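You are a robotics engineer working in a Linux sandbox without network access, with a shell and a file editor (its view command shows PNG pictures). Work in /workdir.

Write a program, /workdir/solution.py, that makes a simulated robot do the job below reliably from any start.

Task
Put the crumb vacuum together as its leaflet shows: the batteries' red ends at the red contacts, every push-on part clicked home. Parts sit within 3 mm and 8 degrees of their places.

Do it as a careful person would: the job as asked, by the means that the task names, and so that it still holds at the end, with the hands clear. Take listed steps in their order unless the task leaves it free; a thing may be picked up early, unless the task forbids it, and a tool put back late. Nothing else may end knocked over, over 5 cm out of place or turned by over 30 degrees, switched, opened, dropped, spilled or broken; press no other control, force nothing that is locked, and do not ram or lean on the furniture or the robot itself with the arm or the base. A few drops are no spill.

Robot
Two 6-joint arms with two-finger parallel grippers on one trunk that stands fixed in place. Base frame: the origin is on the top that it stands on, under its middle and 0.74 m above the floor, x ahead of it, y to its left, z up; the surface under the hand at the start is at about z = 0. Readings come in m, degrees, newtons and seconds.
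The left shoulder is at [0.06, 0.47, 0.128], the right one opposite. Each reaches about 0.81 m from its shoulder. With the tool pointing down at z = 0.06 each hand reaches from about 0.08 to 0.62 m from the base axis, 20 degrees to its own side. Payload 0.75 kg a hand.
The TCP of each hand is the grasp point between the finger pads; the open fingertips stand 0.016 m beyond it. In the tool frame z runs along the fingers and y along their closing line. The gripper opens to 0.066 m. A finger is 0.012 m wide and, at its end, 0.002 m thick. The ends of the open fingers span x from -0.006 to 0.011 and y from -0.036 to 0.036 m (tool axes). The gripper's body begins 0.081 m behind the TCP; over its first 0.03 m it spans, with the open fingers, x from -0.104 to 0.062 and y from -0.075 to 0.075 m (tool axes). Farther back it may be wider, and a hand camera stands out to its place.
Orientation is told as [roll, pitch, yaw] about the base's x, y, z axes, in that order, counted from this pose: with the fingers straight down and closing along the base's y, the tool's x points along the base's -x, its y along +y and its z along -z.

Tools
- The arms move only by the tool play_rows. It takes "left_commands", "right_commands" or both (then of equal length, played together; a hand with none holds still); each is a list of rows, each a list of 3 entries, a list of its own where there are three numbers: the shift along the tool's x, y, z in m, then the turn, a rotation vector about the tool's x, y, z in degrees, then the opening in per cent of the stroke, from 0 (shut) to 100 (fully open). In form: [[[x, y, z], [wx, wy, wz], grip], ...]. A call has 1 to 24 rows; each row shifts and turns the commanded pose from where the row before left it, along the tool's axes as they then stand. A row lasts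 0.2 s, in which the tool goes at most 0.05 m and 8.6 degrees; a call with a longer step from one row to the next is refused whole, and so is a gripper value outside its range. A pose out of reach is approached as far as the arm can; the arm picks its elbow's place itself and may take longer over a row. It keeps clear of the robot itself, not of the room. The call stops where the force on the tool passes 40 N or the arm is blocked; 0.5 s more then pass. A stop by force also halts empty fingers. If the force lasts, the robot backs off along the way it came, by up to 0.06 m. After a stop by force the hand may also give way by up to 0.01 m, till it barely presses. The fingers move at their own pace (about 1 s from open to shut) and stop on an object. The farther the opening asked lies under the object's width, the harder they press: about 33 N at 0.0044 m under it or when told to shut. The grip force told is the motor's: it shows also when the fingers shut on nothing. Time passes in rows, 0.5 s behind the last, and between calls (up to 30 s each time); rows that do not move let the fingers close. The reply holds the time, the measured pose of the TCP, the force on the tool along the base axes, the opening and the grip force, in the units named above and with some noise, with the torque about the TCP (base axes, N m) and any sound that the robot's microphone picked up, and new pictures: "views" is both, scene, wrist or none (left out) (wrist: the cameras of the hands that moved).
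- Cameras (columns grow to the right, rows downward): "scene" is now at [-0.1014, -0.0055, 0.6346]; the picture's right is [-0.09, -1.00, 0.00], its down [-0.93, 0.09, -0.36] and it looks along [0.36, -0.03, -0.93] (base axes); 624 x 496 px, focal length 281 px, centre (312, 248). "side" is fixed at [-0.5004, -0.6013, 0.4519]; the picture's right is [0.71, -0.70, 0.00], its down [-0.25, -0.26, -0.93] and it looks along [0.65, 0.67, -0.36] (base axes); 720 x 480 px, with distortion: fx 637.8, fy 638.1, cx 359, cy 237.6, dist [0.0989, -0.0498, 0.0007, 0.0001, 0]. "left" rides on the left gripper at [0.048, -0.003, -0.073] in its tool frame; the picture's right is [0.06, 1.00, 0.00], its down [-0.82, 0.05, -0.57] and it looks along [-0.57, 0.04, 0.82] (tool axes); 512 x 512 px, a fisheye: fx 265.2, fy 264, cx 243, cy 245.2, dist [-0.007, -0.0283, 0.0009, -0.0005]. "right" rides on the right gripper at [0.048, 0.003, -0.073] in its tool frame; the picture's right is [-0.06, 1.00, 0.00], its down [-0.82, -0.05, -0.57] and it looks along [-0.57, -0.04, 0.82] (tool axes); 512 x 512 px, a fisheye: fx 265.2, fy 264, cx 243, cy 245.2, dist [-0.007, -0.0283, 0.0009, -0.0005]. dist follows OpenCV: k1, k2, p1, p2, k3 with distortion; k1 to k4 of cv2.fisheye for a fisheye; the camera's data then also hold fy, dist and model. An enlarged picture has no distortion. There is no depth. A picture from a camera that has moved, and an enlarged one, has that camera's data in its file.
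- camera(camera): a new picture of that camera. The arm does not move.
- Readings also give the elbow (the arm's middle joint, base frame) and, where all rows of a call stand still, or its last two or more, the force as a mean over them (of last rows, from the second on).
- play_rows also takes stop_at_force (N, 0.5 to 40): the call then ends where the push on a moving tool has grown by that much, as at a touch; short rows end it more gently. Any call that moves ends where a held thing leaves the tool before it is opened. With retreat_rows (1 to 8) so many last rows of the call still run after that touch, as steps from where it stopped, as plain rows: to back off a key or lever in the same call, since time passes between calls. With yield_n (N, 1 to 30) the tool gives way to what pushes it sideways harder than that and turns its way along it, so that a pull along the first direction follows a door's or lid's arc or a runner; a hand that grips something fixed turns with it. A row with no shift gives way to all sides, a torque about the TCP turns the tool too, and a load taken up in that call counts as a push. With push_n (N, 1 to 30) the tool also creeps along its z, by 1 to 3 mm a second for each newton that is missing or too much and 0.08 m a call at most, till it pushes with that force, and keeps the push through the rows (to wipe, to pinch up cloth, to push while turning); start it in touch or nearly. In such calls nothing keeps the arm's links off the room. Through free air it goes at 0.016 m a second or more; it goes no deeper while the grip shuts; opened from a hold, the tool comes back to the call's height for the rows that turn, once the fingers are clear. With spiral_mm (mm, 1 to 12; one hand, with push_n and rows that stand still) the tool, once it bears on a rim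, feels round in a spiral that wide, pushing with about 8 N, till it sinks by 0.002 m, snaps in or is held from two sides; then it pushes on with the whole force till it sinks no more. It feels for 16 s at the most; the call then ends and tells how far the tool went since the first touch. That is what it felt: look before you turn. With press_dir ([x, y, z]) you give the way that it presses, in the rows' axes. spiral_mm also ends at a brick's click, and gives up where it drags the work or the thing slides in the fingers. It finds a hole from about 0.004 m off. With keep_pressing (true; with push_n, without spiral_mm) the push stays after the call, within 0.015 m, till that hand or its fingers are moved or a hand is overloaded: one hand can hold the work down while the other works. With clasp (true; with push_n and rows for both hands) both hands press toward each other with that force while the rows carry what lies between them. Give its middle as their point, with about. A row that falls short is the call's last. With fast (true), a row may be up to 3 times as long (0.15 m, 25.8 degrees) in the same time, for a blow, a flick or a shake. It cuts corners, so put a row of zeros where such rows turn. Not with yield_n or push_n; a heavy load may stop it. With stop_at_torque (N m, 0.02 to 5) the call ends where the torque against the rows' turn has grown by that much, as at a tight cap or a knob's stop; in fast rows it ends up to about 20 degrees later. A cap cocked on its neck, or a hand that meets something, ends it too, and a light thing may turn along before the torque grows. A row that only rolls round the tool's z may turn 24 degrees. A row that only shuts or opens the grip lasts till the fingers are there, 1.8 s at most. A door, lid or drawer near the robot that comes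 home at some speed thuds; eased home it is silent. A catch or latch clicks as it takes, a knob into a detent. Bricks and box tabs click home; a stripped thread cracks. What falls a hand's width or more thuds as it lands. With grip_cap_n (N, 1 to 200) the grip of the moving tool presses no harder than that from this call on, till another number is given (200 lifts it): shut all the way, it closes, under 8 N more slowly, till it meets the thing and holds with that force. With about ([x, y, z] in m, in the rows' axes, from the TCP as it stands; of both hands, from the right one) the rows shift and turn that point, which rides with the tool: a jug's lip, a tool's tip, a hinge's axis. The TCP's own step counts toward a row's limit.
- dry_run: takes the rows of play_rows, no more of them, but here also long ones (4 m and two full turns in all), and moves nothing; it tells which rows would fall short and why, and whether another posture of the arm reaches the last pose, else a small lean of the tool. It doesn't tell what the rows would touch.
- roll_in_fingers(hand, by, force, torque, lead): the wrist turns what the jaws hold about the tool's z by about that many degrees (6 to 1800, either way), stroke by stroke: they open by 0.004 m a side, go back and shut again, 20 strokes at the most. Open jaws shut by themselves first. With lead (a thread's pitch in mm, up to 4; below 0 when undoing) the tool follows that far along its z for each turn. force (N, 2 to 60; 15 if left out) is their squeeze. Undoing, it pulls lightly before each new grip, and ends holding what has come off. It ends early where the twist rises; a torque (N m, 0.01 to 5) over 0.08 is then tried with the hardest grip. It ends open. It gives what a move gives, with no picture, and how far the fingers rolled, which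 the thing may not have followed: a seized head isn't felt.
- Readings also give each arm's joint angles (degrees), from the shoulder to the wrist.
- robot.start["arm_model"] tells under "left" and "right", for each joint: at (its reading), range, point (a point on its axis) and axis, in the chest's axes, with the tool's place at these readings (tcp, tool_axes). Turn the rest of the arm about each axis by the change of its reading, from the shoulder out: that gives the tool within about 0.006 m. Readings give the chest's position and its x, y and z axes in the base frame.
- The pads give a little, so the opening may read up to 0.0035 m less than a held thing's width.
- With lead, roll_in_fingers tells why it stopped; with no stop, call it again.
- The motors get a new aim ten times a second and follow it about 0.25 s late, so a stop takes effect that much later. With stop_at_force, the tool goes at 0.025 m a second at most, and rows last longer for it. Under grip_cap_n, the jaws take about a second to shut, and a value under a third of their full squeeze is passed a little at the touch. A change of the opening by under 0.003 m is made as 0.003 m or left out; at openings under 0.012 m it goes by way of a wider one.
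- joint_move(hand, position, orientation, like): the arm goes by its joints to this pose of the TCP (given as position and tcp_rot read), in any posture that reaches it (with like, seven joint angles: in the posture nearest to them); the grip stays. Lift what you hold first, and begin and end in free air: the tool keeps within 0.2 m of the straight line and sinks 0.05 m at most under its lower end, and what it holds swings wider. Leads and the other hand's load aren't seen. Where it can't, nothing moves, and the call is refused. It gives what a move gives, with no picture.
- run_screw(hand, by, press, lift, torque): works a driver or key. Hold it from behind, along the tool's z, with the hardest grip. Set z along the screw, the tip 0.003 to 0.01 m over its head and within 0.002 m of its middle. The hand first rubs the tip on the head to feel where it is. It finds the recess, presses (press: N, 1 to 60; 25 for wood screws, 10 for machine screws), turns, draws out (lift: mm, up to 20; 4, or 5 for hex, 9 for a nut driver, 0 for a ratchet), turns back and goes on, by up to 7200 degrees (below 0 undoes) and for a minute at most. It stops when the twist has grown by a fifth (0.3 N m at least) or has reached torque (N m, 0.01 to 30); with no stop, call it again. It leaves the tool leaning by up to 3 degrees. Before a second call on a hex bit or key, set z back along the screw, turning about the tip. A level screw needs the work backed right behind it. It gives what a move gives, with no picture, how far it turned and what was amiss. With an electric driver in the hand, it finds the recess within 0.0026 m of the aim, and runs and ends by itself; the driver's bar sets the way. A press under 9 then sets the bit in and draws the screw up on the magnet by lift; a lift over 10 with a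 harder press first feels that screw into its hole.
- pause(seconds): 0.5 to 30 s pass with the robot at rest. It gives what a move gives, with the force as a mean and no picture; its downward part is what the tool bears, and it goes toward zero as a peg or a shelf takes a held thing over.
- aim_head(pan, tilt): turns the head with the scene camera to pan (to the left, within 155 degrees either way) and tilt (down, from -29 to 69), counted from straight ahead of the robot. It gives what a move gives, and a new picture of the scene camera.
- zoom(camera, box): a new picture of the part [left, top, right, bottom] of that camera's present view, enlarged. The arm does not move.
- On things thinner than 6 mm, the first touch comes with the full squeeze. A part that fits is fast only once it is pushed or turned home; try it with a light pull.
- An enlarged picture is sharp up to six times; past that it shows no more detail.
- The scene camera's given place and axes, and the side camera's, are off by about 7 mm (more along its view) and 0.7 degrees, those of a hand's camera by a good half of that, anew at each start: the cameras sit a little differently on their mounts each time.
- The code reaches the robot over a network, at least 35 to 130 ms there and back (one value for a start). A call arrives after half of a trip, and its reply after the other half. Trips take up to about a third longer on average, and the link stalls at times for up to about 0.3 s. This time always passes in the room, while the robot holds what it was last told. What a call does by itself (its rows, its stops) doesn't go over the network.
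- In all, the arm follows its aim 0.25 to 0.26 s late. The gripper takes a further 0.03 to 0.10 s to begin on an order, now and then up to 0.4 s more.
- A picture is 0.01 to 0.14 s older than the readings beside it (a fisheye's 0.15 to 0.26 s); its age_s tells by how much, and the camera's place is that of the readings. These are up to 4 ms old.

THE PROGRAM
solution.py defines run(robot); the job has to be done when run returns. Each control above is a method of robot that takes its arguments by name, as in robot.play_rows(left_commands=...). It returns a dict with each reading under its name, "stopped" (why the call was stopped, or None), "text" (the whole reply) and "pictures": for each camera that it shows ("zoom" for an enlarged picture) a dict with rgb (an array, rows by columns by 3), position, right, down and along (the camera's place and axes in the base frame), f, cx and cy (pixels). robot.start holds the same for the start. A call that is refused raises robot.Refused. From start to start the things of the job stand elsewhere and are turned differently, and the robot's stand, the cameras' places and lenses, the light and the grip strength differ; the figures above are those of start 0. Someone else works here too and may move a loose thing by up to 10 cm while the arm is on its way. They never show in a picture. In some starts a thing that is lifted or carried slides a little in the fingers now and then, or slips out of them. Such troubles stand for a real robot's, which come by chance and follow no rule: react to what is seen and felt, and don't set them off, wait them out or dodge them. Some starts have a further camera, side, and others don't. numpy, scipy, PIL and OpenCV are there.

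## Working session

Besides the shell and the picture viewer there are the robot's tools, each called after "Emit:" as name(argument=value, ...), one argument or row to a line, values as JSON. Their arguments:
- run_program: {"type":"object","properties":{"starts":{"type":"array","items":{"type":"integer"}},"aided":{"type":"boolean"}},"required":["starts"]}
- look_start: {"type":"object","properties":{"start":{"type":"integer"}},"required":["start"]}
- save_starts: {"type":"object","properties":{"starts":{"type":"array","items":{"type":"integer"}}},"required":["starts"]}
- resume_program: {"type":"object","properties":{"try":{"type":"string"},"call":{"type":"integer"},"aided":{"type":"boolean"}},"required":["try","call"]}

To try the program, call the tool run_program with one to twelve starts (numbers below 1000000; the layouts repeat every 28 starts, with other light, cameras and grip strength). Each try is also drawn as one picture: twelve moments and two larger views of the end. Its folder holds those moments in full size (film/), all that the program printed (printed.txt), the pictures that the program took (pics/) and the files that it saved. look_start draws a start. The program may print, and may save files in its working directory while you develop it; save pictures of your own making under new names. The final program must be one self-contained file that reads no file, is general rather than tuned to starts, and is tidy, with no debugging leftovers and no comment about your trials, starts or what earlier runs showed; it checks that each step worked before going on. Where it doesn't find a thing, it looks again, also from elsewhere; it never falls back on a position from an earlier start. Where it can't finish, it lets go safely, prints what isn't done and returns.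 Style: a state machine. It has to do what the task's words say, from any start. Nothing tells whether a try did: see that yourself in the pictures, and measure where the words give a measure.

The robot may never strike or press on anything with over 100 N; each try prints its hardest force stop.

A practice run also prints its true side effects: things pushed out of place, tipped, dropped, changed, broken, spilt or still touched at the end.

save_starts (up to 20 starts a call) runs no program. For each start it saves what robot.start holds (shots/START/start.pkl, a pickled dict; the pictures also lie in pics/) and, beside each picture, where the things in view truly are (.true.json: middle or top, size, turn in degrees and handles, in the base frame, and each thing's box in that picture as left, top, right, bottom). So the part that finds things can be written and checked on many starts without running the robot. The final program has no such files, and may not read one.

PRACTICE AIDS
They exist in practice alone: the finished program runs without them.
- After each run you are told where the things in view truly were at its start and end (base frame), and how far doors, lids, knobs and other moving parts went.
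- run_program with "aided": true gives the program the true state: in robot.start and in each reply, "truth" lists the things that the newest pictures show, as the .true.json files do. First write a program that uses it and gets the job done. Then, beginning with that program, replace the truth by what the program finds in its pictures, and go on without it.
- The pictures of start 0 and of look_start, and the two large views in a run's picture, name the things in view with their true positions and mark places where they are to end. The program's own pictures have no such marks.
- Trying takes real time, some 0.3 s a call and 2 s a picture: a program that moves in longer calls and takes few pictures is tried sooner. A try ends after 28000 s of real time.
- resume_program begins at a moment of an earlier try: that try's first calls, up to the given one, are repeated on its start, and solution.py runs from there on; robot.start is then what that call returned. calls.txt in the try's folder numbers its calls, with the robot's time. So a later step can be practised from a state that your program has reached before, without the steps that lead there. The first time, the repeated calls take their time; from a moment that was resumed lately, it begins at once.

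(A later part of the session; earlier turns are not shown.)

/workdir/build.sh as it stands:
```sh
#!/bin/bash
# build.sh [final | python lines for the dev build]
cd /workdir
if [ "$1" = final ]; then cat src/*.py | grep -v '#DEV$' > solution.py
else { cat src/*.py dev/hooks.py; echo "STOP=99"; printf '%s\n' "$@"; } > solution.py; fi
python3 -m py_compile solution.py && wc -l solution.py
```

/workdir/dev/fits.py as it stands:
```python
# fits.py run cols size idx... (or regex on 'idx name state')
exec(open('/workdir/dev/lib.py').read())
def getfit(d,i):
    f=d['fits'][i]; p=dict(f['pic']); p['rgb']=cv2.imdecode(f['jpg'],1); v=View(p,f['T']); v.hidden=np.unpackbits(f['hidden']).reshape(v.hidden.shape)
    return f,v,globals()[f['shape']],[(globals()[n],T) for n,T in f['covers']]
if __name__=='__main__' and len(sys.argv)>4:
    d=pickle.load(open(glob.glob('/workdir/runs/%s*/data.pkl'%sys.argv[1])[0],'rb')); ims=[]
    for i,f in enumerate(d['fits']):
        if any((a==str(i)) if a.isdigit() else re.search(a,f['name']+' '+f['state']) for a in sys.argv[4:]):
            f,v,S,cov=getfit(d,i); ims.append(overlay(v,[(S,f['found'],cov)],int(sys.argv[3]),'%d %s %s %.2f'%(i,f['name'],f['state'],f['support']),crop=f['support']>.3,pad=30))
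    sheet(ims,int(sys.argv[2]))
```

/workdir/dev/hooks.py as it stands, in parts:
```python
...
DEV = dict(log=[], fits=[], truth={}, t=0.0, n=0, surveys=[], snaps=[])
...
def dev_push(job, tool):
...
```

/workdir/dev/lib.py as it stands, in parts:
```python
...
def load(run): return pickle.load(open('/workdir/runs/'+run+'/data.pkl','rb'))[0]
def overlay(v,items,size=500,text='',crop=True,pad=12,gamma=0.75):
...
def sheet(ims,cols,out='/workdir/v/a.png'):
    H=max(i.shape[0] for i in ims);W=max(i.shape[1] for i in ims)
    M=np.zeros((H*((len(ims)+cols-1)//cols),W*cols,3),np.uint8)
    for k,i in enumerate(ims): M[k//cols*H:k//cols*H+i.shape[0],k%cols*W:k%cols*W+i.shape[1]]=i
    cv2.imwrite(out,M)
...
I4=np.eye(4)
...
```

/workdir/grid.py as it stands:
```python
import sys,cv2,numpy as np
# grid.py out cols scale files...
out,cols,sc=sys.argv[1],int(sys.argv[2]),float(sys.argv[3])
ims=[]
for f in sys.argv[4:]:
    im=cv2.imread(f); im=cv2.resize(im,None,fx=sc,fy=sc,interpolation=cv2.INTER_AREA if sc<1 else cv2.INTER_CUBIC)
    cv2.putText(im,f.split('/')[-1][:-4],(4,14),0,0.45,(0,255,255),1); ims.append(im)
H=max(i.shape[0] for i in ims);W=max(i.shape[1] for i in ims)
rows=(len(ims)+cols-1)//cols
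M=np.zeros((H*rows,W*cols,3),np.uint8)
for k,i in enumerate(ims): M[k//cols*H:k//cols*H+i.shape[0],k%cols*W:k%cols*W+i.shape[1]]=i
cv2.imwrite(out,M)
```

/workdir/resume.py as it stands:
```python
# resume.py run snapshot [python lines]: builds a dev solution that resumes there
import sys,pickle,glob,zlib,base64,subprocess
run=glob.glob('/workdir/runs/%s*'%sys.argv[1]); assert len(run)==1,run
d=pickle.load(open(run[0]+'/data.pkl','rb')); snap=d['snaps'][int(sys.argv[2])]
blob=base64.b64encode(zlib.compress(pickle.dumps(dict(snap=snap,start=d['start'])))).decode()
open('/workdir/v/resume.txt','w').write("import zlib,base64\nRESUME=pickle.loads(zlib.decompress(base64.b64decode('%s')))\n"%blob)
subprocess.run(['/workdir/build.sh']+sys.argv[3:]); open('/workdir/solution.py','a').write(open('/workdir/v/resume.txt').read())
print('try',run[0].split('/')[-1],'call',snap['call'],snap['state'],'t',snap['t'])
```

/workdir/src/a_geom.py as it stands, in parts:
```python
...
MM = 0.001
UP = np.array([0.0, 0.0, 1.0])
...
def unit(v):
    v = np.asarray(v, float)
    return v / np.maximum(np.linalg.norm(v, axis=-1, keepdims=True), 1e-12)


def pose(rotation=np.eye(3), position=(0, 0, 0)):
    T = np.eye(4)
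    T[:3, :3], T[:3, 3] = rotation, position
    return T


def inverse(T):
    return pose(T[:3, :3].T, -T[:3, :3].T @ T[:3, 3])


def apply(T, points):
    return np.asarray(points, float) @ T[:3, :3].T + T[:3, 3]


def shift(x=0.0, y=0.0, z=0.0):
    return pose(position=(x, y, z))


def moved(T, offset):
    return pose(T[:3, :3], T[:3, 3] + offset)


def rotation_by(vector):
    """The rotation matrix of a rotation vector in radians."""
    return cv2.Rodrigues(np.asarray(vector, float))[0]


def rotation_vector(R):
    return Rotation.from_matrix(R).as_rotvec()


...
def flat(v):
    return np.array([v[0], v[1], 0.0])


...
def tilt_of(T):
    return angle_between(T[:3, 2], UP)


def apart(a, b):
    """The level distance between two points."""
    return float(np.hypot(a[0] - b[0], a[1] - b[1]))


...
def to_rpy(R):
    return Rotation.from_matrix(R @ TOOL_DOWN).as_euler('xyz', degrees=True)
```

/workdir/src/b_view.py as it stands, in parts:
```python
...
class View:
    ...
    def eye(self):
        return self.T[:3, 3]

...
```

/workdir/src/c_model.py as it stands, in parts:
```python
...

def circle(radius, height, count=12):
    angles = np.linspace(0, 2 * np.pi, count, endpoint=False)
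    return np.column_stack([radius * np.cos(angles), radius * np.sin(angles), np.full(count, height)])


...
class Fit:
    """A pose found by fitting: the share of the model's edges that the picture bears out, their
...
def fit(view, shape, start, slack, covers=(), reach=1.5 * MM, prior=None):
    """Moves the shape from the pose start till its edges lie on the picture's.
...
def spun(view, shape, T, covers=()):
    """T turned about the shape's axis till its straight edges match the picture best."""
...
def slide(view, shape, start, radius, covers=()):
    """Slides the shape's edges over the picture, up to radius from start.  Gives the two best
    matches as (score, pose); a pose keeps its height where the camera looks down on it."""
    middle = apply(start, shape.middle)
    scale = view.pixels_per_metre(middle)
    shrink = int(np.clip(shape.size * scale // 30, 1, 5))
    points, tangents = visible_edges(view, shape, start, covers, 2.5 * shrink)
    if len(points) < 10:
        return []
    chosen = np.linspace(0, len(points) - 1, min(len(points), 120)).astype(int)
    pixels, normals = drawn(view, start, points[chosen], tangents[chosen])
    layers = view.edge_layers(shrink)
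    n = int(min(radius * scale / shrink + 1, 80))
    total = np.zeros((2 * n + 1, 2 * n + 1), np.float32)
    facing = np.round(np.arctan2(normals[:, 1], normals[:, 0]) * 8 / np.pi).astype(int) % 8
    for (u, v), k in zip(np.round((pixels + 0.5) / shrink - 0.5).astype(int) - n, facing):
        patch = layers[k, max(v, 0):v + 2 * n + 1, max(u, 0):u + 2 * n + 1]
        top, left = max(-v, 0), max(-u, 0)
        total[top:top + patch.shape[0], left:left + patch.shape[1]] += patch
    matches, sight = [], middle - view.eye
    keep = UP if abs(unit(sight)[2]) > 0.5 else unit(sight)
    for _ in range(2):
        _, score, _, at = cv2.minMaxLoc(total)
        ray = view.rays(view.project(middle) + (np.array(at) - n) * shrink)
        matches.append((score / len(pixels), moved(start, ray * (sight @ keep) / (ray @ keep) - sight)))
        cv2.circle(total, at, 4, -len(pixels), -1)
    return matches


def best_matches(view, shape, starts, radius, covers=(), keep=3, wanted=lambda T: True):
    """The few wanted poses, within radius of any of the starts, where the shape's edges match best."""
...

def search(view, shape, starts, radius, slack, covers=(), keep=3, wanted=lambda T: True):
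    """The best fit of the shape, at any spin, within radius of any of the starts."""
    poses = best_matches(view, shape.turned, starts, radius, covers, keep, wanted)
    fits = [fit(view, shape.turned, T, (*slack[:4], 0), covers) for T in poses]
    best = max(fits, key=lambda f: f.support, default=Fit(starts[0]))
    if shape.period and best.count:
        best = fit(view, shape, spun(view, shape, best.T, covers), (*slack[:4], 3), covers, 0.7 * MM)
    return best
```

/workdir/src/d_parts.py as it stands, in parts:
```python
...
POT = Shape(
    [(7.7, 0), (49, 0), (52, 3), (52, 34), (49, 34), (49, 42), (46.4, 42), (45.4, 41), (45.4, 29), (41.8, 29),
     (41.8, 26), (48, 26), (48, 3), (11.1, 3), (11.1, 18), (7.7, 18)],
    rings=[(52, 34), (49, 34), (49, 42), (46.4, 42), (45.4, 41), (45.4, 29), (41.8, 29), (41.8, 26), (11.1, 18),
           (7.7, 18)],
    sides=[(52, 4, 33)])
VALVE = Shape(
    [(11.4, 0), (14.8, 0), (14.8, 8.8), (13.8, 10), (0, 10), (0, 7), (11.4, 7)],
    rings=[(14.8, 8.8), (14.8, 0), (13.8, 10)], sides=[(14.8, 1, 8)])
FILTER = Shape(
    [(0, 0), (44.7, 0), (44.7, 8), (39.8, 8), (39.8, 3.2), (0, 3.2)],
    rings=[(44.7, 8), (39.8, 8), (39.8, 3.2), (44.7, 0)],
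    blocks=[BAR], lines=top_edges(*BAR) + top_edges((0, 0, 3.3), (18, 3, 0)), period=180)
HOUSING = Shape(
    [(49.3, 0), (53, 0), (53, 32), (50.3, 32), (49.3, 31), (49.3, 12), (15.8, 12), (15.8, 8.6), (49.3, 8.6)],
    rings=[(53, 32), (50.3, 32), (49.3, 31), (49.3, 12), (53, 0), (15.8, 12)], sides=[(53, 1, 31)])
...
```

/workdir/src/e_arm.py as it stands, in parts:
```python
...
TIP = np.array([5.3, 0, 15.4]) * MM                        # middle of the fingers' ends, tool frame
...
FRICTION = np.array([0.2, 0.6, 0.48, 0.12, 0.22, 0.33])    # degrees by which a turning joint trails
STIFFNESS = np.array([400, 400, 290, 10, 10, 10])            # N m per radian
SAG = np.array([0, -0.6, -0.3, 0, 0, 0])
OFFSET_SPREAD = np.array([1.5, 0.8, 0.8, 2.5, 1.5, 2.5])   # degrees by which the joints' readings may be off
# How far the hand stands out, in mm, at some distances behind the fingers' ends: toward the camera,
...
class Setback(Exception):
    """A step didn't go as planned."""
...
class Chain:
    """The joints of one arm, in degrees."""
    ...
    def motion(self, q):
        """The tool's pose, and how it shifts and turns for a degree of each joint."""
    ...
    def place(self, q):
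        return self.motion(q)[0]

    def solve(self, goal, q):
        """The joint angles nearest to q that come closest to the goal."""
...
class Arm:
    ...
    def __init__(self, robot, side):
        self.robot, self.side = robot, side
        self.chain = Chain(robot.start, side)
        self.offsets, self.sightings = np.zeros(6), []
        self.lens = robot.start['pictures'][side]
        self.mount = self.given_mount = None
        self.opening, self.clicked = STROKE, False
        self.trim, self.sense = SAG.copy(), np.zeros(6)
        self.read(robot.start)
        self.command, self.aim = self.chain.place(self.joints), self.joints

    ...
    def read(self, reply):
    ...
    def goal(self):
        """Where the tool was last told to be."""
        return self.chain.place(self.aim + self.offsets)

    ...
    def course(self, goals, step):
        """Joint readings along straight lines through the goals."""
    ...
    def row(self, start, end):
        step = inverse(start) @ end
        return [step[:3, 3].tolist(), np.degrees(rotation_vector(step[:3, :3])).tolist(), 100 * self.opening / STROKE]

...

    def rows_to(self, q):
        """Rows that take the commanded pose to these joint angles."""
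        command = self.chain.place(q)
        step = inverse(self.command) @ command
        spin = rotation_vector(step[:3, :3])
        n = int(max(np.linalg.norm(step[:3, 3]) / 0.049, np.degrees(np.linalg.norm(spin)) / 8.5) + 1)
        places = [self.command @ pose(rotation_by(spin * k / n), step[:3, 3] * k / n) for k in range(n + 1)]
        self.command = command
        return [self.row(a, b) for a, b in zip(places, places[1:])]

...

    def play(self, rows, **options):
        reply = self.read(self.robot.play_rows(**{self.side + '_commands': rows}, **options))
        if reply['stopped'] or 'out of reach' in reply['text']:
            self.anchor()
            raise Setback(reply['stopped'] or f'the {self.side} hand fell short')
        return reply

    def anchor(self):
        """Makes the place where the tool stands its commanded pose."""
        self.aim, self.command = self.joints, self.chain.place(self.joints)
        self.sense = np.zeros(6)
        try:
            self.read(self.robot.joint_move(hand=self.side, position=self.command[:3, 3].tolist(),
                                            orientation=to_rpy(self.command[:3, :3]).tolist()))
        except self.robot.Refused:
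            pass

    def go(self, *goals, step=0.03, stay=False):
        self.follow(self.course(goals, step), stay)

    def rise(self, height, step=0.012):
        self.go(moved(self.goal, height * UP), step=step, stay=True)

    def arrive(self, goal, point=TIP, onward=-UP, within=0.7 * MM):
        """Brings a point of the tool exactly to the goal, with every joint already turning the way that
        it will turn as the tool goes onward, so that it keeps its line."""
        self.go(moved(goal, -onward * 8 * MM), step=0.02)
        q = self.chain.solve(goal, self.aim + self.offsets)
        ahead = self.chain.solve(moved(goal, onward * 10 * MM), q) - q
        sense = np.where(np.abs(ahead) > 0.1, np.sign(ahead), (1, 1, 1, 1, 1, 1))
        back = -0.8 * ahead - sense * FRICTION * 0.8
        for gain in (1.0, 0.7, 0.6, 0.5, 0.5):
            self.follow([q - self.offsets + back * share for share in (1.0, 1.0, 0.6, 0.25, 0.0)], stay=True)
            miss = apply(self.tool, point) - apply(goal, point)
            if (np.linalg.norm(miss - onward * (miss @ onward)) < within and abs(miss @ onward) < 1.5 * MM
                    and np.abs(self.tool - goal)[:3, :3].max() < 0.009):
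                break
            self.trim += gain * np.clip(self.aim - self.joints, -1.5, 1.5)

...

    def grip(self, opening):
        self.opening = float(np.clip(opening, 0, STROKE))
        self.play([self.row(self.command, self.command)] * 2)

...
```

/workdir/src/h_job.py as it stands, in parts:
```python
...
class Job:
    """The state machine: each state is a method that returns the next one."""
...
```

```bash
cd /workdir && cat > dev/t31.py <<'EOF'
import pickle,numpy as np,sys
np.set_printoptions(precision=2,suppress=True,linewidth=170)
d=pickle.load(open('/workdir/runs/020_start1/data.pkl','rb')); R=d['ramp']
for k,r in enumerate(R):
    if k%2==0 or r[0]=='tiny': print(r[0],'%.0f'%r[1],r[2][:5],((r[3]-R[0][3])*1000).round(1),r[5],r[6])
EOF
python3 dev/t31.py
```

```text
zero 112 [0.33 1.51 0.32 0.08 0.35] [0. 0. 0.] [-0.3, 1.0, -2.3] [-0.03, 0.04, -0.04]
zero 113 [0.31 1.52 0.24 0.08 0.42] [ 0.2 -0.1  0.3] [-0.7, 0.6, -1.4] [-0.05, 0.04, -0.02]
zero 114 [0.31 1.52 0.16 0.08 0.5 ] [ 0.2 -0.2  0.7] [-0.8, 0.5, -1.4] [-0.04, 0.02, -0.01]
zero 116 [0.3  1.46 0.22 0.08 0.4 ] [ 0.3 -0.3  0.9] [-0.4, 0.7, -1.2] [-0.05, 0.02, -0.02]
zero 118 [0.28 1.48 0.15 0.08 0.45] [ 0.5 -0.4  1.1] [-0.3, 1.3, -1.8] [-0.04, 0.06, 0.0]
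zero 119 [0.26 1.48 0.1  0.08 0.51] [ 0.7 -0.4  1.4] [-0.8, 0.1, -2.2] [-0.04, 0.05, -0.02]
zero 120 [0.25 1.42 0.16 0.08 0.4 ] [ 0.8 -0.5  1.6] [-0.2, 0.8, -1.6] [-0.06, 0.05, 0.0]
zero 122 [0.25 1.43 0.1  0.08 0.45] [ 0.9 -0.6  1.8] [0.3, 0.1, -2.0] [-0.05, 0.01, -0.02]
zero 124 [0.22 1.44 0.07 0.08 0.48] [ 1.1 -0.6  1.9] [-0.3, -0.4, -0.8] [-0.01, 0.05, -0.01]
zero 125 [0.23 1.45 0.02 0.08 0.51] [ 1.1 -0.7  2. ] [-0.5, -0.5, -1.2] [-0.06, 0.04, -0.01]
zero 126 [0.22 1.38 0.13 0.08 0.37] [ 1.2 -0.7  2.1] [-1.1, -0.5, -2.1] [-0.01, -0.02, -0.03]
zero 128 [0.21 1.38 0.11 0.08 0.39] [ 1.3 -0.7  2.2] [0.0, -0.8, -1.7] [-0.03, 0.05, -0.02]
zero 130 [0.21 1.39 0.07 0.08 0.42] [ 1.3 -0.8  2.3] [0.4, -1.1, -1.1] [-0.04, 0.02, -0.02]
pause 133 [0.18 1.32 0.1  0.08 0.46] [ 1.5 -0.5  2.8] [0.6, -0.5, -1.1] [-0.04, 0.04, 0.01]
pause 136 [0.16 1.26 0.16 0.08 0.36] [ 1.7 -0.6  3. ] [0.4, -0.5, 0.1] [-0.01, 0.02, 0.0]
pause 139 [0.15 1.26 0.14 0.08 0.38] [ 1.8 -0.6  3.1] [-1.0, -0.8, 0.8] [0.0, -0.02, -0.01]
pause 142 [0.13 1.3  0.09 0.08 0.39] [ 2.  -0.7  3. ] [0.1, 0.0, 0.1] [0.02, 0.04, -0.04]
pause 145 [0.12 1.3  0.07 0.08 0.41] [ 2.1 -0.7  3.1] [0.7, 0.5, -0.1] [-0.02, 0.02, 0.0]
pause 148 [ 0.15  1.31  0.01 -0.02  0.46] [ 2.2 -0.8  3.3] [0.5, -1.4, -0.8] [-0.02, -0.01, -0.02]
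pause 151 [ 0.14  1.31 -0.01 -0.02  0.48] [ 2.3 -0.8  3.4] [0.6, -0.6, -0.5] [-0.02, -0.02, -0.02]
tiny 154 [ 0.13  1.25  0.11 -0.02  0.33] [ 2.4 -0.8  3.4] [0.2, -0.4, 0.2] [-0.06, 0.05, -0.01]
tiny 154 [ 0.13  1.24  0.1  -0.02  0.35] [ 2.4 -0.8  3.5] [-0.1, -0.1, -0.8] [-0.02, 0.01, 0.0]
tiny 155 [ 0.13  1.24  0.09 -0.02  0.35] [ 2.4 -0.8  3.5] [-0.1, -0.5, -1.1] [-0.04, -0.01, -0.01]
tiny 156 [ 0.13  1.24  0.09 -0.02  0.35] [ 2.4 -0.8  3.5] [0.2, -0.9, 0.6] [-0.03, 0.02, -0.05]
tiny 157 [ 0.13  1.24  0.09 -0.02  0.35] [ 2.4 -0.8  3.5] [-0.9, 0.4, 0.3] [0.02, 0.01, -0.03]
tiny 157 [ 0.13  1.24  0.08 -0.02  0.36] [ 2.4 -0.8  3.6] [0.7, 0.5, -1.3] [-0.03, -0.01, 0.02]
tiny 158 [ 0.13  1.24  0.08 -0.02  0.36] [ 2.4 -0.8  3.6] [-0.3, -0.5, -1.1] [-0.03, 0.01, -0.01]
tiny 159 [ 0.13  1.24  0.08 -0.02  0.36] [ 2.4 -0.8  3.6] [0.9, -1.3, 0.0] [0.02, 0.04, -0.04]
tiny 160 [ 0.13  1.24  0.08 -0.02  0.36] [ 2.4 -0.8  3.6] [0.1, -0.2, -0.1] [-0.02, -0.03, 0.0]
tiny 160 [ 0.13  1.24  0.08 -0.02  0.36] [ 2.4 -0.8  3.6] [0.5, 1.1, -0.5] [-0.03, 0.01, -0.01]
tiny 161 [ 0.13  1.24  0.08 -0.02  0.36] [ 2.4 -0.8  3.6] [0.6, -1.2, -0.3] [0.03, 0.02, -0.02]
tiny 162 [ 0.12  1.24  0.07 -0.02  0.38] [ 2.5 -0.8  3.7] [0.0, -0.6, -0.5] [-0.02, 0.01, -0.01]
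tiny 163 [ 0.12  1.24  0.07 -0.02  0.38] [ 2.5 -0.8  3.7] [0.3, -0.4, -0.4] [0.0, -0.01, -0.02]
tiny 164 [ 0.12  1.24  0.07 -0.02  0.38] [ 2.5 -0.8  3.7] [0.4, -0.4, 0.6] [-0.01, 0.0, -0.01]
tiny 164 [ 0.12  1.24  0.07 -0.02  0.38] [ 2.5 -0.8  3.7] [0.4, -0.9, -0.4] [-0.01, 0.02, -0.03]
tiny 165 [ 0.12  1.24  0.07 -0.02  0.38] [ 2.5 -0.8  3.7] [0.0, -0.9, -0.3] [0.02, 0.02, -0.03]
tiny 166 [ 0.12  1.24  0.07 -0.02  0.38] [ 2.5 -0.8  3.7] [0.0, -0.2, -1.2] [-0.02, 0.0, -0.04]
tiny 167 [ 0.12  1.23  0.06 -0.02  0.4 ] [ 2.5 -0.8  3.8] [0.0, -1.0, 0.2] [0.01, -0.01, -0.02]
tiny 167 [ 0.12  1.23  0.06 -0.02  0.4 ] [ 2.5 -0.8  3.8] [-0.1, -0.1, 0.7] [0.0, -0.01, -0.03]
tiny 168 [ 0.1   1.24  0.05 -0.02  0.4 ] [ 2.6 -0.8  3.8] [0.0, -0.2, -1.6] [-0.02, 0.0, 0.0]
tiny 169 [ 0.1   1.24  0.05 -0.02  0.4 ] [ 2.6 -0.8  3.8] [0.0, -0.8, -0.6] [0.0, 0.01, -0.01]
tiny 170 [ 0.1   1.24  0.05 -0.02  0.4 ] [ 2.6 -0.8  3.8] [0.0, -0.6, -0.4] [-0.01, 0.01, -0.03]
tiny 170 [ 0.1   1.24  0.05 -0.02  0.4 ] [ 2.6 -0.8  3.8] [-0.1, -0.4, -0.1] [0.0, -0.01, -0.02]
tiny 171 [ 0.1   1.24  0.05 -0.02  0.4 ] [ 2.6 -0.8  3.8] [-0.6, -0.6, -0.1] [-0.01, 0.0, -0.02]
tiny 172 [ 0.1   1.23  0.04 -0.02  0.42] [ 2.6 -0.8  3.9] [0.1, -1.0, -0.7] [-0.02, 0.0, -0.01]
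tiny 173 [ 0.1   1.23  0.04 -0.02  0.42] [ 2.6 -0.8  3.9] [-0.1, 0.1, 0.5] [0.0, 0.04, -0.03]
tiny 174 [ 0.1   1.23  0.04 -0.02  0.42] [ 2.6 -0.8  3.9] [0.1, -0.5, -0.4] [0.0, -0.02, -0.01]
tiny 174 [ 0.1   1.23  0.04 -0.02  0.42] [ 2.6 -0.8  3.9] [0.7, -1.0, -0.7] [-0.01, -0.02, 0.0]
tiny 175 [ 0.1   1.23  0.04 -0.02  0.42] [ 2.6 -0.8  3.9] [0.3, -0.3, -0.2] [0.03, 0.02, -0.01]
tiny 176 [ 0.09  1.24  0.03 -0.02  0.42] [ 2.7 -0.8  3.9] [0.0, -1.0, -0.9] [-0.01, -0.01, -0.01]
x.1 177 [ 0.09  1.24  0.03 -0.02  0.42] [ 2.7 -0.8  3.9] [-0.4, -0.1, 0.7] [0.02, 0.06, 0.0]
x.1 178 [ 0.09  1.24  0.03 -0.02  0.42] [ 2.7 -0.8  3.9] [-0.3, -1.8, -0.1] [-0.02, 0.03, -0.01]
x.1 180 [ 0.09  1.23  0.02 -0.02  0.44] [ 2.7 -0.8  4. ] [-0.2, 0.0, -0.3] [0.01, 0.03, 0.0]
x.1 181 [ 0.09  1.21  0.05 -0.02  0.42] [ 2.7 -0.7  4. ] [0.4, -2.7, -0.2] [0.07, 0.02, 0.04]
x.1 183 [ 0.08  1.22  0.04 -0.02  0.43] [ 2.8 -0.7  4. ] [1.3, -3.6, -0.2] [0.02, 0.04, 0.04]
x.1 184 [ 0.08  1.2   0.09 -0.02  0.4 ] [ 2.8 -0.6  3.9] [0.3, -3.7, 0.9] [0.05, 0.03, 0.04]
x.1 186 [ 0.08  1.2   0.09 -0.02  0.4 ] [ 2.8 -0.6  3.9] [0.2, -3.3, 0.4] [0.03, 0.02, 0.03]
x.1 187 [ 0.06  1.19  0.11 -0.02  0.39] [ 2.9 -0.5  3.9] [-0.2, -3.0, 0.6] [0.07, 0.03, 0.06]
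x.1 189 [ 0.06  1.17  0.15 -0.02  0.37] [ 2.9 -0.4  3.9] [0.7, -3.7, 1.0] [0.09, 0.01, 0.05]
x.1 190 [ 0.04  1.16  0.16 -0.02  0.36] [ 3.1 -0.3  3.9] [0.3, -3.9, 0.2] [0.06, 0.0, 0.04]
x.1 192 [ 0.03  1.13  0.21 -0.02  0.24] [ 3.2 -0.5  3.9] [2.1, -3.8, 0.9] [0.07, 0.04, 0.04]
x.1 193 [ 0.03  1.13  0.21 -0.02  0.24] [ 3.2 -0.5  3.9] [-1.0, 0.0, 0.3] [-0.08, -0.04, 0.09]
x.1 195 [ 0.01  1.14  0.19 -0.02  0.25] [ 3.4 -0.5  3.9] [0.7, -1.7, 0.1] [0.1, 0.02, 0.06]
x.1 196 [ 0.01  1.13  0.24 -0.02  0.22] [ 3.4 -0.4  3.8] [-0.2, -1.9, 1.0] [0.12, -0.02, 0.06]
x.1 198 [-0.01  1.13  0.22 -0.02  0.23] [ 3.5 -0.4  3.8] [-0.2, -1.6, 1.0] [0.08, 0.03, 0.07]
```

```bash
cd /workdir && cat > dev/t32.py <<'EOF'
exec(open('/workdir/dev/lib.py').read())
np.set_printoptions(precision=2,suppress=True,linewidth=170)
d=pickle.load(open('/workdir/runs/019_start1/data.pkl','rb')); ch=Chain(d['start'],'left')
L=[l for l in d['log'] if l[7]=='ramp']
rows=[]
for side,t,c,q,F,M,w,st in L:
    J=np.degrees(ch.motion(q)[1]); tau=-J.T@np.concatenate([F,M]); rows.append(np.concatenate([c,q,np.degrees(tau/STIFFNESS)]))
R=np.array(rows); im=np.full((900,1300,3),255,np.uint8); x=10+np.arange(len(R))*1280/len(R)
for j in range(5):
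    oy=90+180*j; s=70 if j in(1,2) else 110
    c0=R[0,j]; 
    for y,col in ((R[:,j]-c0,(160,160,160)),(R[:,6+j]-R[:,6+j].mean(),(0,0,0)),(R[:,6+j]+R[:,12+j]-(R[:,6+j]+R[:,12+j]).mean(),(0,0,255))):
        if j>2 and col==(0,0,255): continue
        cv2.polylines(im,[np.stack([x,oy-y*s],1).astype(np.int32)],False,col,1,cv2.LINE_AA)
cv2.imwrite('/workdir/v/a.png',im)
print(R[0])
EOF
python3 dev/t32.py
```

```text
[74.7  31.5  69.93 -0.9  77.09 -4.37 74.77 32.85 70.63 -0.95 76.69 -4.28 -0.04  0.12  0.56 -0.63 10.89  0.29]
```

View /workdir/v/a.png

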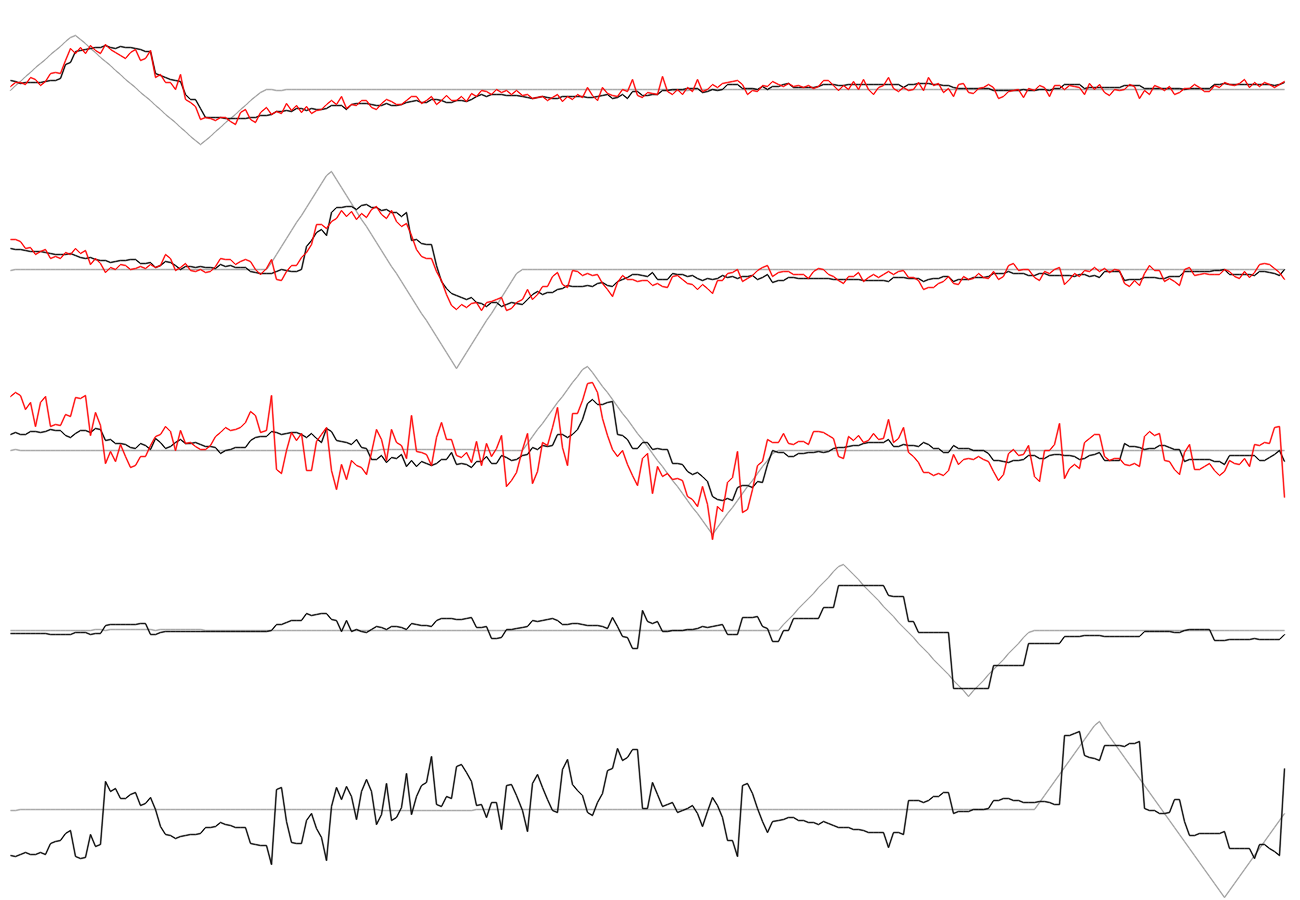

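```bash
cd /workdir && cat > dev/x3.py <<'EOF'
def check(self):
    arm = self.arm
    DEV['state'] = 'ramp'; DEV['ramp'] = []
    arm.rise(0.02); top = arm.goal
    def jm(c):
        arm.command = arm.chain.place(c)
        return arm.read(self.robot.joint_move(hand=arm.side, position=arm.command[:3, 3].tolist(), orientation=to_rpy(arm.command[:3, :3]).tolist()))
    def slow(c): return arm.play(arm.rows_to(c), stop_at_force=30)
    def rows(c): return arm.play(arm.rows_to(c))
    def rows4(c):
        c0 = arm.chain.solve(arm.command, c)
        return arm.play(sum((arm.rows_to(c0 + (c - c0) * k / 4) for k in range(1, 5)), []))
    for name, f in (('rows', rows), ('jm', jm), ('rows4', rows4)):
        for mode in ('line', 'j2'):
            arm.go(moved(top, 0.01 * UP), top, step=0.005, stay=True); q0 = arm.aim
            for k in range(1, 19):
                q = arm.chain.solve(moved(top, -k * 1.5 * MM * UP), q0 + arm.offsets) - arm.offsets if mode == 'line' else q0 + np.eye(6)[1] * k * 0.17
                r = f(q + arm.trim)
                DEV['ramp'].append((name + ' ' + mode, r['time'], arm.joints - q, apply(arm.tool, TIP) - apply(arm.chain.place(q + arm.offsets), TIP)))
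            arm.aim = q
Job.check = check
EOF
python3 resume.py 018 3 "$(cat dev/x3.py)"; cat > dev/t33.py <<'EOF'
import pickle,numpy as np,sys,glob
np.set_printoptions(precision=1,suppress=True,linewidth=190)
d=pickle.load(open(glob.glob('/workdir/runs/%s*/data.pkl'%sys.argv[1])[0],'rb')); R=d['ramp']
for n in dict.fromkeys(r[0] for r in R):
    r=[x for x in R if x[0]==n]; print(n,'dt %.2f'%((r[-1][1]-r[0][1])/(len(r)-1)))
    for k in range(3): print('  ','xyz'[k],np.array([x[3][k]*1000 for x in r]))
    print('   J5',np.array([x[2][4] for x in r]))
EOF
```

```text
1395 solution.py
try 018_start1 call 79 check t 110.7
```

Emit:
resume_program(
  try="018_start1",
  call=79,
)

```text
start 1: the program ran to its end; ended at 234 s after 115 calls; force stops 0; side effects: none; picture: runs/021_start1/film.png
truly, at the start (base frame, m): dust pot middle [0.191, -0.01, 0.021], turned 162.0 degrees; mesh filter middle [0.223, 0.183, 0.01], turned -92.0 degrees; fan wheel middle [0.071, 0.31, 0.013], turned -70.0 degrees; small motor middle [0.077, -0.274, 0.016], turned -128.0 degrees; red-tipped battery middle [0.111, -0.14, 0.011], turned -94.0 degrees; red-tipped battery middle [0.108, -0.19, 0.011], turned -94.0 degrees; inlet valve middle [0.093, 0.185, 0.009], turned -92.0 degrees; fan housing middle [0.246, 0.317, 0.02], turned -106.0 degrees; battery deck middle [0.244, -0.176, 0.019], turned -94.0 degrees; top shell middle [0.236, -0.3, 0.029], turned -94.0 degrees; push button middle [-0.001, -0.24, 0.01], turned 156.0 degrees; crumb vacuum leaflet middle [0.483, 0.022, 0.133], turned -101.0 degrees; green parts tray middle [0.18, -0.234, 0.011], turned -94.0 degrees; green parts tray middle [0.165, 0.248, 0.007], turned -92.0 degrees; yellow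 cloth middle [0.319, -0.551, 0.019], its own corners [[0.415, -0.625, 0.001], [0.371, -0.531, 0.001], [0.205, -0.461, 0.001], [0.344, -0.548, 0.047]], 27% lying open
truly, at the end (base frame, m): dust pot middle [0.192, -0.011, 0.021], turned 163.0 degrees; mesh filter middle [0.223, 0.183, 0.01], turned -92.0 degrees; fan wheel middle [0.071, 0.31, 0.013], turned -70.0 degrees; small motor middle [0.077, -0.274, 0.016], turned -128.0 degrees; red-tipped battery middle [0.111, -0.14, 0.011], turned -94.0 degrees; red-tipped battery middle [0.108, -0.19, 0.011], turned -94.0 degrees; inlet valve middle [0.192, -0.011, 0.017], turned -73.0 degrees; fan housing middle [0.246, 0.317, 0.02], turned -106.0 degrees; battery deck middle [0.244, -0.176, 0.019], turned -94.0 degrees; top shell middle [0.236, -0.3, 0.029], turned -94.0 degrees; push button middle [-0.001, -0.24, 0.01], turned 156.0 degrees; green parts tray middle [0.18, -0.234, 0.011], turned -94.0 degrees; yellow cloth middle [0.319, -0.551, 0.019], its own corners [[0.415, -0.625, 0.001], [0.371, -0.531, 0.001], [0.205, -0.461, 0.001], [0.344, -0.548, 0.047]], 27% lying open; green parts tray middle [0.165, 0.248, 0.007], turned -92.0 degrees; crumb vacuum leaflet middle [0.483, 0.022, 0.133], turned -101.0 degrees
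```

```bash
cd /workdir && python3 dev/t33.py 021; tail -3 runs/021*/log.txt
```

```text
rows line dt 0.76
   x [-2.7 -2.2 -2.1 -1.7 -1.5 -1.6 -1.6 -1.5 -1.3 -1.1 -1.1 -1.  -0.8 -0.8 -0.9 -0.9 -0.8 -0.5]
   y [-1.5 -3.  -2.9 -4.  -4.  -3.9 -3.7 -3.7 -3.9 -4.1 -4.2 -4.2 -4.4 -4.2 -4.1 -4.1 -4.3 -3.9]
   z [-0.6  0.9  2.3  3.7  4.2  4.8  5.5  5.6  6.5  6.3  7.   6.9  6.7  6.5  7.1  5.9  5.9  5.7]
   J5 [ 0.1 -0.   0.2  0.1  0.2  0.1  0.2  0.1  0.2  0.1  0.   0.   0.   0.1  0.2  0.2  0.   0.1]
rows j2 dt 0.78
   x [-2.  -1.4 -0.9 -1.2 -1.8 -1.5 -1.2 -1.2 -1.2 -0.5 -0.8 -1.1 -1.  -0.7 -1.  -0.9 -0.6 -0.9]
   y [-2.7 -3.8 -3.4 -3.1 -1.  -1.7 -2.9 -2.4 -2.3 -3.5 -2.8 -2.1 -2.4 -3.1 -1.9 -2.3 -2.8 -1.8]
   z [1.5 1.9 2.7 4.  2.8 4.2 5.4 4.2 4.6 6.1 5.9 3.8 5.  5.7 4.  4.8 4.6 4.1]
   J5 [ 0.1 -0.3 -0.4 -0.4  0.1 -0.  -0.2 -0.3 -0.2 -0.5 -0.2 -0.2 -0.2 -0.4 -0.  -0.1 -0.3 -0.1]
jm line dt 0.75
   x [-1.2 -0.8 -1.2 -1.1 -1.1 -1.  -0.6 -0.8 -0.4 -0.5 -0.3 -0.4 -0.3 -0.4 -0.3 -0.2 -0.1 -0. ]
   y [-2.6 -3.2 -2.8 -3.3 -2.5 -2.7 -3.7 -3.2 -3.4 -3.3 -3.7 -3.1 -3.5 -2.9 -3.5 -3.3 -3.5 -3.2]
   z [-0.3  0.6  0.6  2.   1.6  2.9  4.2  4.3  4.6  5.3  6.4  6.5  6.3  5.8  6.2  6.6  6.4  6.5]
   J5 [-0.1 -0.2 -0.2 -0.1 -0.3 -0.2 -0.1 -0.2 -0.3 -0.2 -0.1 -0.2 -0.1 -0.2 -0.3 -0.3 -0.3 -0.3]
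jm j2 dt 0.76
   x [-1.1 -0.6  0.1 -0.2 -0.5 -0.1 -0.3  0.  -0.2 -0.3 -0.  -0.1  0.  -0.2 -0.1  0.3  0.   0.2]
   y [-1.2 -2.  -1.2 -1.  -1.  -2.4 -1.3 -2.1 -1.  -1.  -2.3 -1.3 -2.  -0.7 -1.1 -2.7 -1.7 -2.4]
   z [-1.   0.7  2.   3.5  4.2  4.7  3.5  5.   3.8  4.   5.2  4.4  5.7  2.6  3.9  5.1  4.2  5.5]
   J5 [-0.2 -0.4 -0.2 -0.1  0.  -0.6 -0.2 -0.5 -0.1 -0.1 -0.4 -0.2 -0.3 -0.  -0.  -0.4 -0.2 -0.3]
rows4 line dt 1.36
   x [-0.3 -0.1  0.2  0.3  0.1  0.2  0.4  0.5  0.5  0.1  0.3  0.4  0.6  0.5  0.5  0.7  0.7  0.7]
   y [-1.6 -1.8 -2.7 -3.2 -2.9 -3.1 -3.3 -3.1 -3.1 -2.6 -3.2 -3.8 -3.8 -3.3 -3.2 -3.6 -3.5 -3.9]
   z [-1.   0.5  1.9  3.   2.6  3.8  4.9  4.4  4.9  4.5  5.8  5.1  5.7  4.   5.1  5.9  5.1  4.8]
   J5 [-0.2  0.1  0.   0.1 -0.2  0.1  0.1 -0.1 -0.1 -0.1 -0.1 -0.1 -0.  -0.2 -0.   0.   0.   0. ]
rows4 j2 dt 1.36
   x [-0.7 -0.4 -1.1 -0.9 -0.4 -0.8 -0.  -0.2  0.1  0.3 -0.1 -0.   0.1  0.6  0.3  0.4  0.8  0.3]
   y [-1.  -1.7  0.  -1.  -1.8 -1.5 -1.4 -1.2 -1.9 -2.7 -0.8 -1.9 -2.4 -3.7 -1.6 -2.6 -4.3 -2.9]
   z [-4.  -2.4 -1.1  0.6  1.1  0.5 -0.1 -0.3  1.2  1.3  0.   0.1 -0.6  0.8 -1.  -0.5  0.9 -0.1]
   J5 [-0.8 -0.9 -0.5 -0.6 -0.8 -0.6 -0.8 -0.6 -0.7 -1.  -0.2 -0.5 -0.7 -0.9 -0.5 -0.7 -1.1 -0.6]
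== [0] check inlet valve t=111 call=79 cpu=0
```

```bash
cd /workdir && ls v | head -50; ls runs | tr '\n' ' '; ls runs/001*/pics runs/002*/pics | head -40
```

```text
a.png
b.png
m0.png
m1.png
m2.png
m3.png
resume.txt
003_start0 005_start0 006_start0 006_start13 007_start0 007_start1 007_start2 008_start0 009_start1 009_start11 010_start1 011_start1 012_start1 013_start1 014_start1 015_start1 016_start1 017_start1 018_start1 019_start1 020_start1 021_start1 ls: cannot access 'runs/001*/pics': No such file or directory
ls: cannot access 'runs/002*/pics': No such file or directory
```

```bash
cd /workdir && ls runs/003_start0 runs/003_start0/pics runs/005_start0/pics | head -70; ls pics | head
```

```text
runs/003_start0:
calls.txt
film
film.png
pics
printed.txt
solution.py

runs/003_start0/pics:
000_left.json
000_left.png
000_right.json
000_right.png
000_scene.json
000_scene.png
000_side.json
000_side.png
003_scene.json
003_scene.png
004_zoom.json
004_zoom.png
005_zoom.json
005_zoom.png
006_zoom.json
006_zoom.png
007_zoom.json
007_zoom.png
008_zoom.json
008_zoom.png
009_zoom.json
009_zoom.png
010_zoom.json
010_zoom.png
011_zoom.json
011_zoom.png
012_zoom.json
012_zoom.png
013_zoom.json
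013_zoom.png
014_zoom.json
014_zoom.png
015_zoom.json
015_zoom.png
016_zoom.json
016_zoom.png
017_zoom.json
017_zoom.png

runs/005_start0/pics:
000_left.json
000_left.png
000_right.json
000_right.png
000_scene.json
000_scene.png
000_side.json
000_side.png
065_left.json
065_left.png
066_zoom.json
066_zoom.png
070_left.json
070_left.png
071_zoom.json
071_zoom.png
075_left.json
075_left.png
076_zoom.json
076_zoom.png
079_left.json
```

```bash
cd /workdir && python3 grid.py v/a.png 5 0.35 runs/003_start0/pics/0*_zoom.png; python3 -c "
import cv2;print(cv2.imread('v/a.png').shape)"
```

```text
(522, 1260, 3)
```

View /workdir/v/a.png

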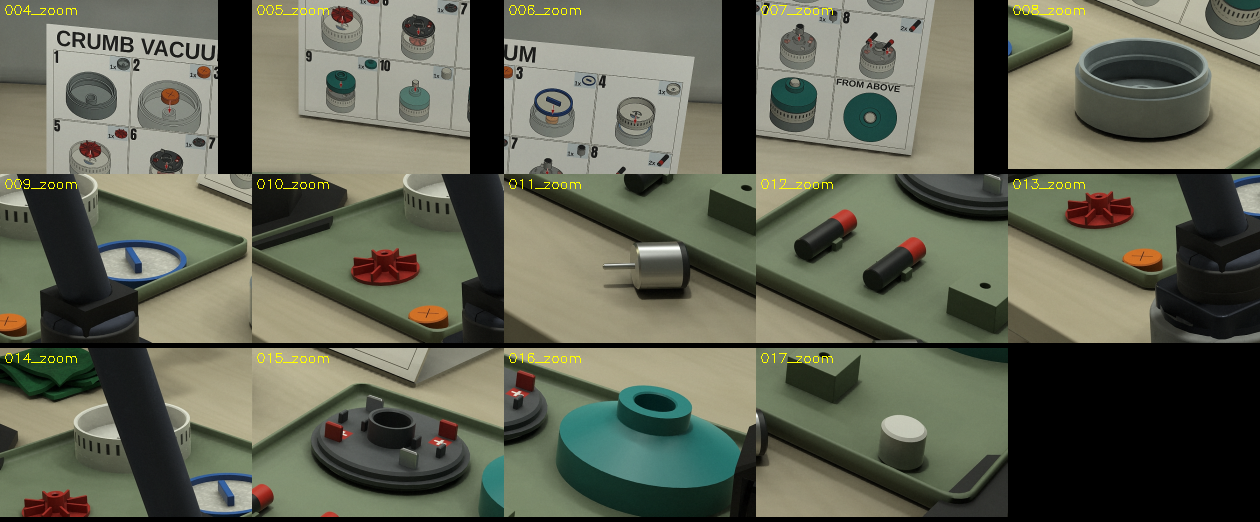

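```bash
cd /workdir && python3 - <<'EOF'
import re
p='src/e_arm.py'; s=open(p).read()
s=s.replace("""SAG = np.array([0, -0.6, -0.3, 0, 0, 0])
""","")
s=s.replace("""        self.trim, self.sense = SAG.copy(), np.zeros(6)
""","""        self.sense = np.zeros(6)
""")
a=s.index("    def rows_to(self, q):"); b=s.index("    def play(self, rows")
s=s[:a]+'''    def held_at(self, q, lead=0.0):
        """The command that holds the joints at these readings against their sag, with a lead in degrees."""
        stretch = apart(self.chain.place(q)[:3, 3], self.chain.shoulder)
        return self.chain.place(q + (0, -2.5 * stretch, -0.25, 0, 0, 0) + lead)

    def rows_to(self, command):
        """Rows that take the commanded pose there."""
        step = inverse(self.command) @ command
        spin = rotation_vector(step[:3, :3])
        n = int(max(np.linalg.norm(step[:3, 3]) / 0.049, np.degrees(np.linalg.norm(spin)) / 8.5) + 1)
        places = [self.command @ pose(rotation_by(spin * k / n), step[:3, 3] * k / n) for k in range(n + 1)]
        self.command = command
        return [self.row(a, b) for a, b in zip(places, places[1:])]

    def follow(self, course, stay=False):
        """Plays joint readings, each joint led by as much as friction makes it trail.  Where the arm is
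        to stay, the lead ends once it is there, or it would creep on."""
        rows = []
        for q in list(course) + [course[-1]] * 2 * stay:
            self.sense = np.where(np.abs(q - self.aim) > 0.02, np.sign(q - self.aim), self.sense)
            self.aim = q
            rows += self.rows_to(self.held_at(q, self.sense * FRICTION))
        if stay:
            rows += self.rows_to(self.held_at(self.aim))
        for k in range(0, len(rows), 24):
            self.play(rows[k:k + 24])

'''+s[b:]
a=s.index("    def arrive(self"); b=s.index("    def grip(self")
s=s[:a]+'''    def nudge(self, offset):
        self.play(self.rows_to(moved(self.command, offset)))
        self.aim = self.joints

    def glide(self, goal, point=TIP):
        """Lowers a point of the tool exactly to its place at the goal.  The joints keep sliding one way,
        so that they trail evenly, and each short step puts right what the one before has strayed."""
        target = apply(goal, point)
        height = (apply(self.tool, point) - target)[2]
        first = self.chain.solve(moved(goal, height * UP), self.joints + self.offsets) - self.offsets
        q = self.chain.solve(moved(goal, (height - 3 * MM) * UP), first + self.offsets) - self.offsets
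        sense = np.where(np.abs(q - first) > 0.03, np.sign(q - first), 0)
        self.play(self.rows_to(self.held_at(q, sense * FRICTION)))
        round_ = np.cross(UP, unit(flat(target - self.chain.shoulder)))
        level, lag, drag = self.command[2, 3] - height + 3 * MM, 0.0, 0.0
        for _ in range(40):
            miss = target - apply(self.tool, point)
            behind = level - miss[2] - self.command[2, 3]
            dev_glide(self, miss, behind, round_)  #DEV
            if miss[2] > -0.6 * MM:
                break
            if behind > 7 * MM:
                raise Setback(f'something is in the way of the {self.side} hand')
            swing = miss @ round_
            wanted = np.sign(swing) * 1.0 * MM * (abs(swing) > 0.4 * MM)
            aside = 0.6 * flat(miss) + (wanted - drag) * round_
            drag = wanted
            self.nudge(aside - np.clip(-0.3 * miss[2], 1.2 * MM, 5 * MM) * UP)
        self.aim = self.joints

    def push(self, goal, point, force, entry=0.0):
        """Goes on from a glide straight down to the goal, and where it is held up bears down harder,
        up to the force.  Higher than entry over the goal it doesn't force its way.  Gives the height left."""
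        start, top = self.command, (apply(self.tool, point) - apply(goal, point))[2]
        J = np.degrees(self.chain.motion(self.joints)[1])
        lean = np.degrees(-(J[:3] + np.cross(J[3:].T, goal[:3, :3] @ point).T)[2] / STIFFNESS)
        height, bearing_down, self.clicked = top, 0, False
        while height > -2.5 * MM and bearing_down <= (force if height < entry else 9):
            line = moved(start, (height - top - 2 * MM) * UP)
            self.play(self.rows_to(self.chain.place(self.chain.solve(line, self.joints) + lean * bearing_down)))
            before, height = height, (apply(self.tool, point) - apply(goal, point))[2]
            dev_push(self, goal, point, bearing_down)  #DEV
            if self.clicked and height < 2 * MM:
                break
            if before - height < 0.6 * MM:
                bearing_down += 3 if bearing_down < 9 else 5
            elif before - height > 2.5 * MM:
                bearing_down = max(bearing_down - 3, 0)
        self.ease()
        return height

    def ease(self):
        """Takes the load off the joints where they stand."""
        self.aim = self.joints
        self.play(self.rows_to(self.held_at(self.aim)))

'''+s[b:]
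open(p,'w').write(s)

p='src/c_model.py'; s=open(p).read()
s=s.replace('''def circle(radius''','''class Assembly(Shape):
    """Shapes on one axis, given as (shape, pose), taken as one body."""

    def __init__(self, members):
        top = max(T[2, 3] + (shape.top if tilt_of(T) < 45 else shape.radius) for shape, T in members)
        super().__init__([(0, 0), (max(shape.radius for shape, _ in members) / MM, top / MM)], rings=[])
        self.members = members
        for shape, T in members:
            if shape.period:
                self.period, self.lines = shape.period, apply(T, shape.lines)
                self.turned = Assembly([(s.turned, T) for s, T in members if tilt_of(T) < 45])

    def edges(self, eye, spacing):
        found = [(T, *shape.edges(apply(inverse(T), eye), spacing)) for shape, T in self.members]
        return (np.concatenate([apply(T, points) for T, points, _ in found]),
                np.concatenate([tangents @ T[:3, :3].T for T, _, tangents in found]))

    def covers(self, points, eye):
        hit = np.zeros(len(points), bool)
        for shape, T in self.members[::-1]:
            hit[~hit] = shape.covers(apply(inverse(T), points[~hit]), apply(inverse(T), eye))
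        return hit


def circle(radius''',1)
s=s.replace("shrink = int(np.clip(shape.size * scale // 30, 1, 5))","shrink = int(np.clip(min(shape.size / 30, radius / 12) * scale, 1, 5))")
a=s.index("def search(")
s=s[:a]+'''def search(view, shape, starts, radius, slack, covers=(), keep=5, wanted=lambda T: True):
    """The best fit of the shape, at any spin, within radius of any of the starts."""
    poses = best_matches(view, shape.turned, starts, radius, covers, keep, wanted) + starts[:wanted(starts[0])]
    fits = [fit(view, shape.turned, T, (*slack[:4], 0), covers) for T in poses]
    best = max(fits, key=lambda f: f.support, default=Fit(starts[0]))
    if shape.period and best.count:
        best = fit(view, shape, spun(view, shape, best.T, covers), (*slack[:4], 3), covers, 0.7 * MM)
    return best


'''
open(p,'w').write(s)
EOF
cat > dev/t34.py <<'EOF'
exec(open('/workdir/dev/fits.py').read().split("if __name__")[0])
d=pickle.load(open('/workdir/runs/018_start1/data.pkl','rb')); ims=[]
for i in (11,12,13,14,15,16,18,19,20):
    f,v,S,cov=getfit(d,i); t=time.time(); g=f['guess']
    if i==15:
        S=Assembly([(POT,I4),(VALVE,shift(z=12*MM)),(FILTER.turned,shift(z=29*MM))]); cov=[(HOUSING,last.T)]
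        r=fit(v,S,g,(1,1,0.5,0.3,0),cov)
    else: r=search(v,S,[moved(g,z*MM*UP) for z in ((0,-3,3) if i!=16 else (0,4,8))],4*MM if i!=11 else 0.022,(3,3,3,4,0),cov)
    last=r
    print(i,f['name'],'%.2f -> %.2f'%(f['support'],r.support),r.count,(r.T-g)[:3,3]*1000,'tilt %.1f'%tilt_of(r.T),'%.2fs'%(time.time()-t))
    if i in(14,15,19,20): ims.append(overlay(v,[(S,r.T,cov)],500,pad=30))
sheet(ims,2)
EOF
python3 dev/t34.py
```

```text
11 fan housing 0.63 -> 0.63 553 [-2.7047 -0.7865  1.2853] tilt 0.5 0.34s
12 fan housing 0.79 -> 0.79 623 [-0.3147  0.3982 -0.0331] tilt 0.3 0.68s
13 fan housing 0.79 -> 0.79 458 [-0.138  -0.2687  0.0437] tilt 0.6 0.47s
14 fan housing 0.46 -> 0.84 459 [-0.095  -0.7684  0.0378] tilt 0.5 0.39s
15 dust pot 0.61 -> 0.49 227 [ 0.8109 -1.0263 -0.141 ] tilt 0.0 0.06s
16 fan housing 0.65 -> 0.42 970 [-0.9384 -0.0297  9.3436] tilt 1.9 0.67s
18 fan wheel 0.63 -> 0.63 950 [-0.0675 -0.1673 -0.4628] tilt 1.1 0.30s
19 fan wheel 0.59 -> 0.59 648 [0.1037 0.0933 0.9773] tilt 0.3 0.24s
20 fan wheel 0.63 -> 0.63 618 [ 0.1444 -1.1479 -0.0394] tilt 3.5 0.23s
```

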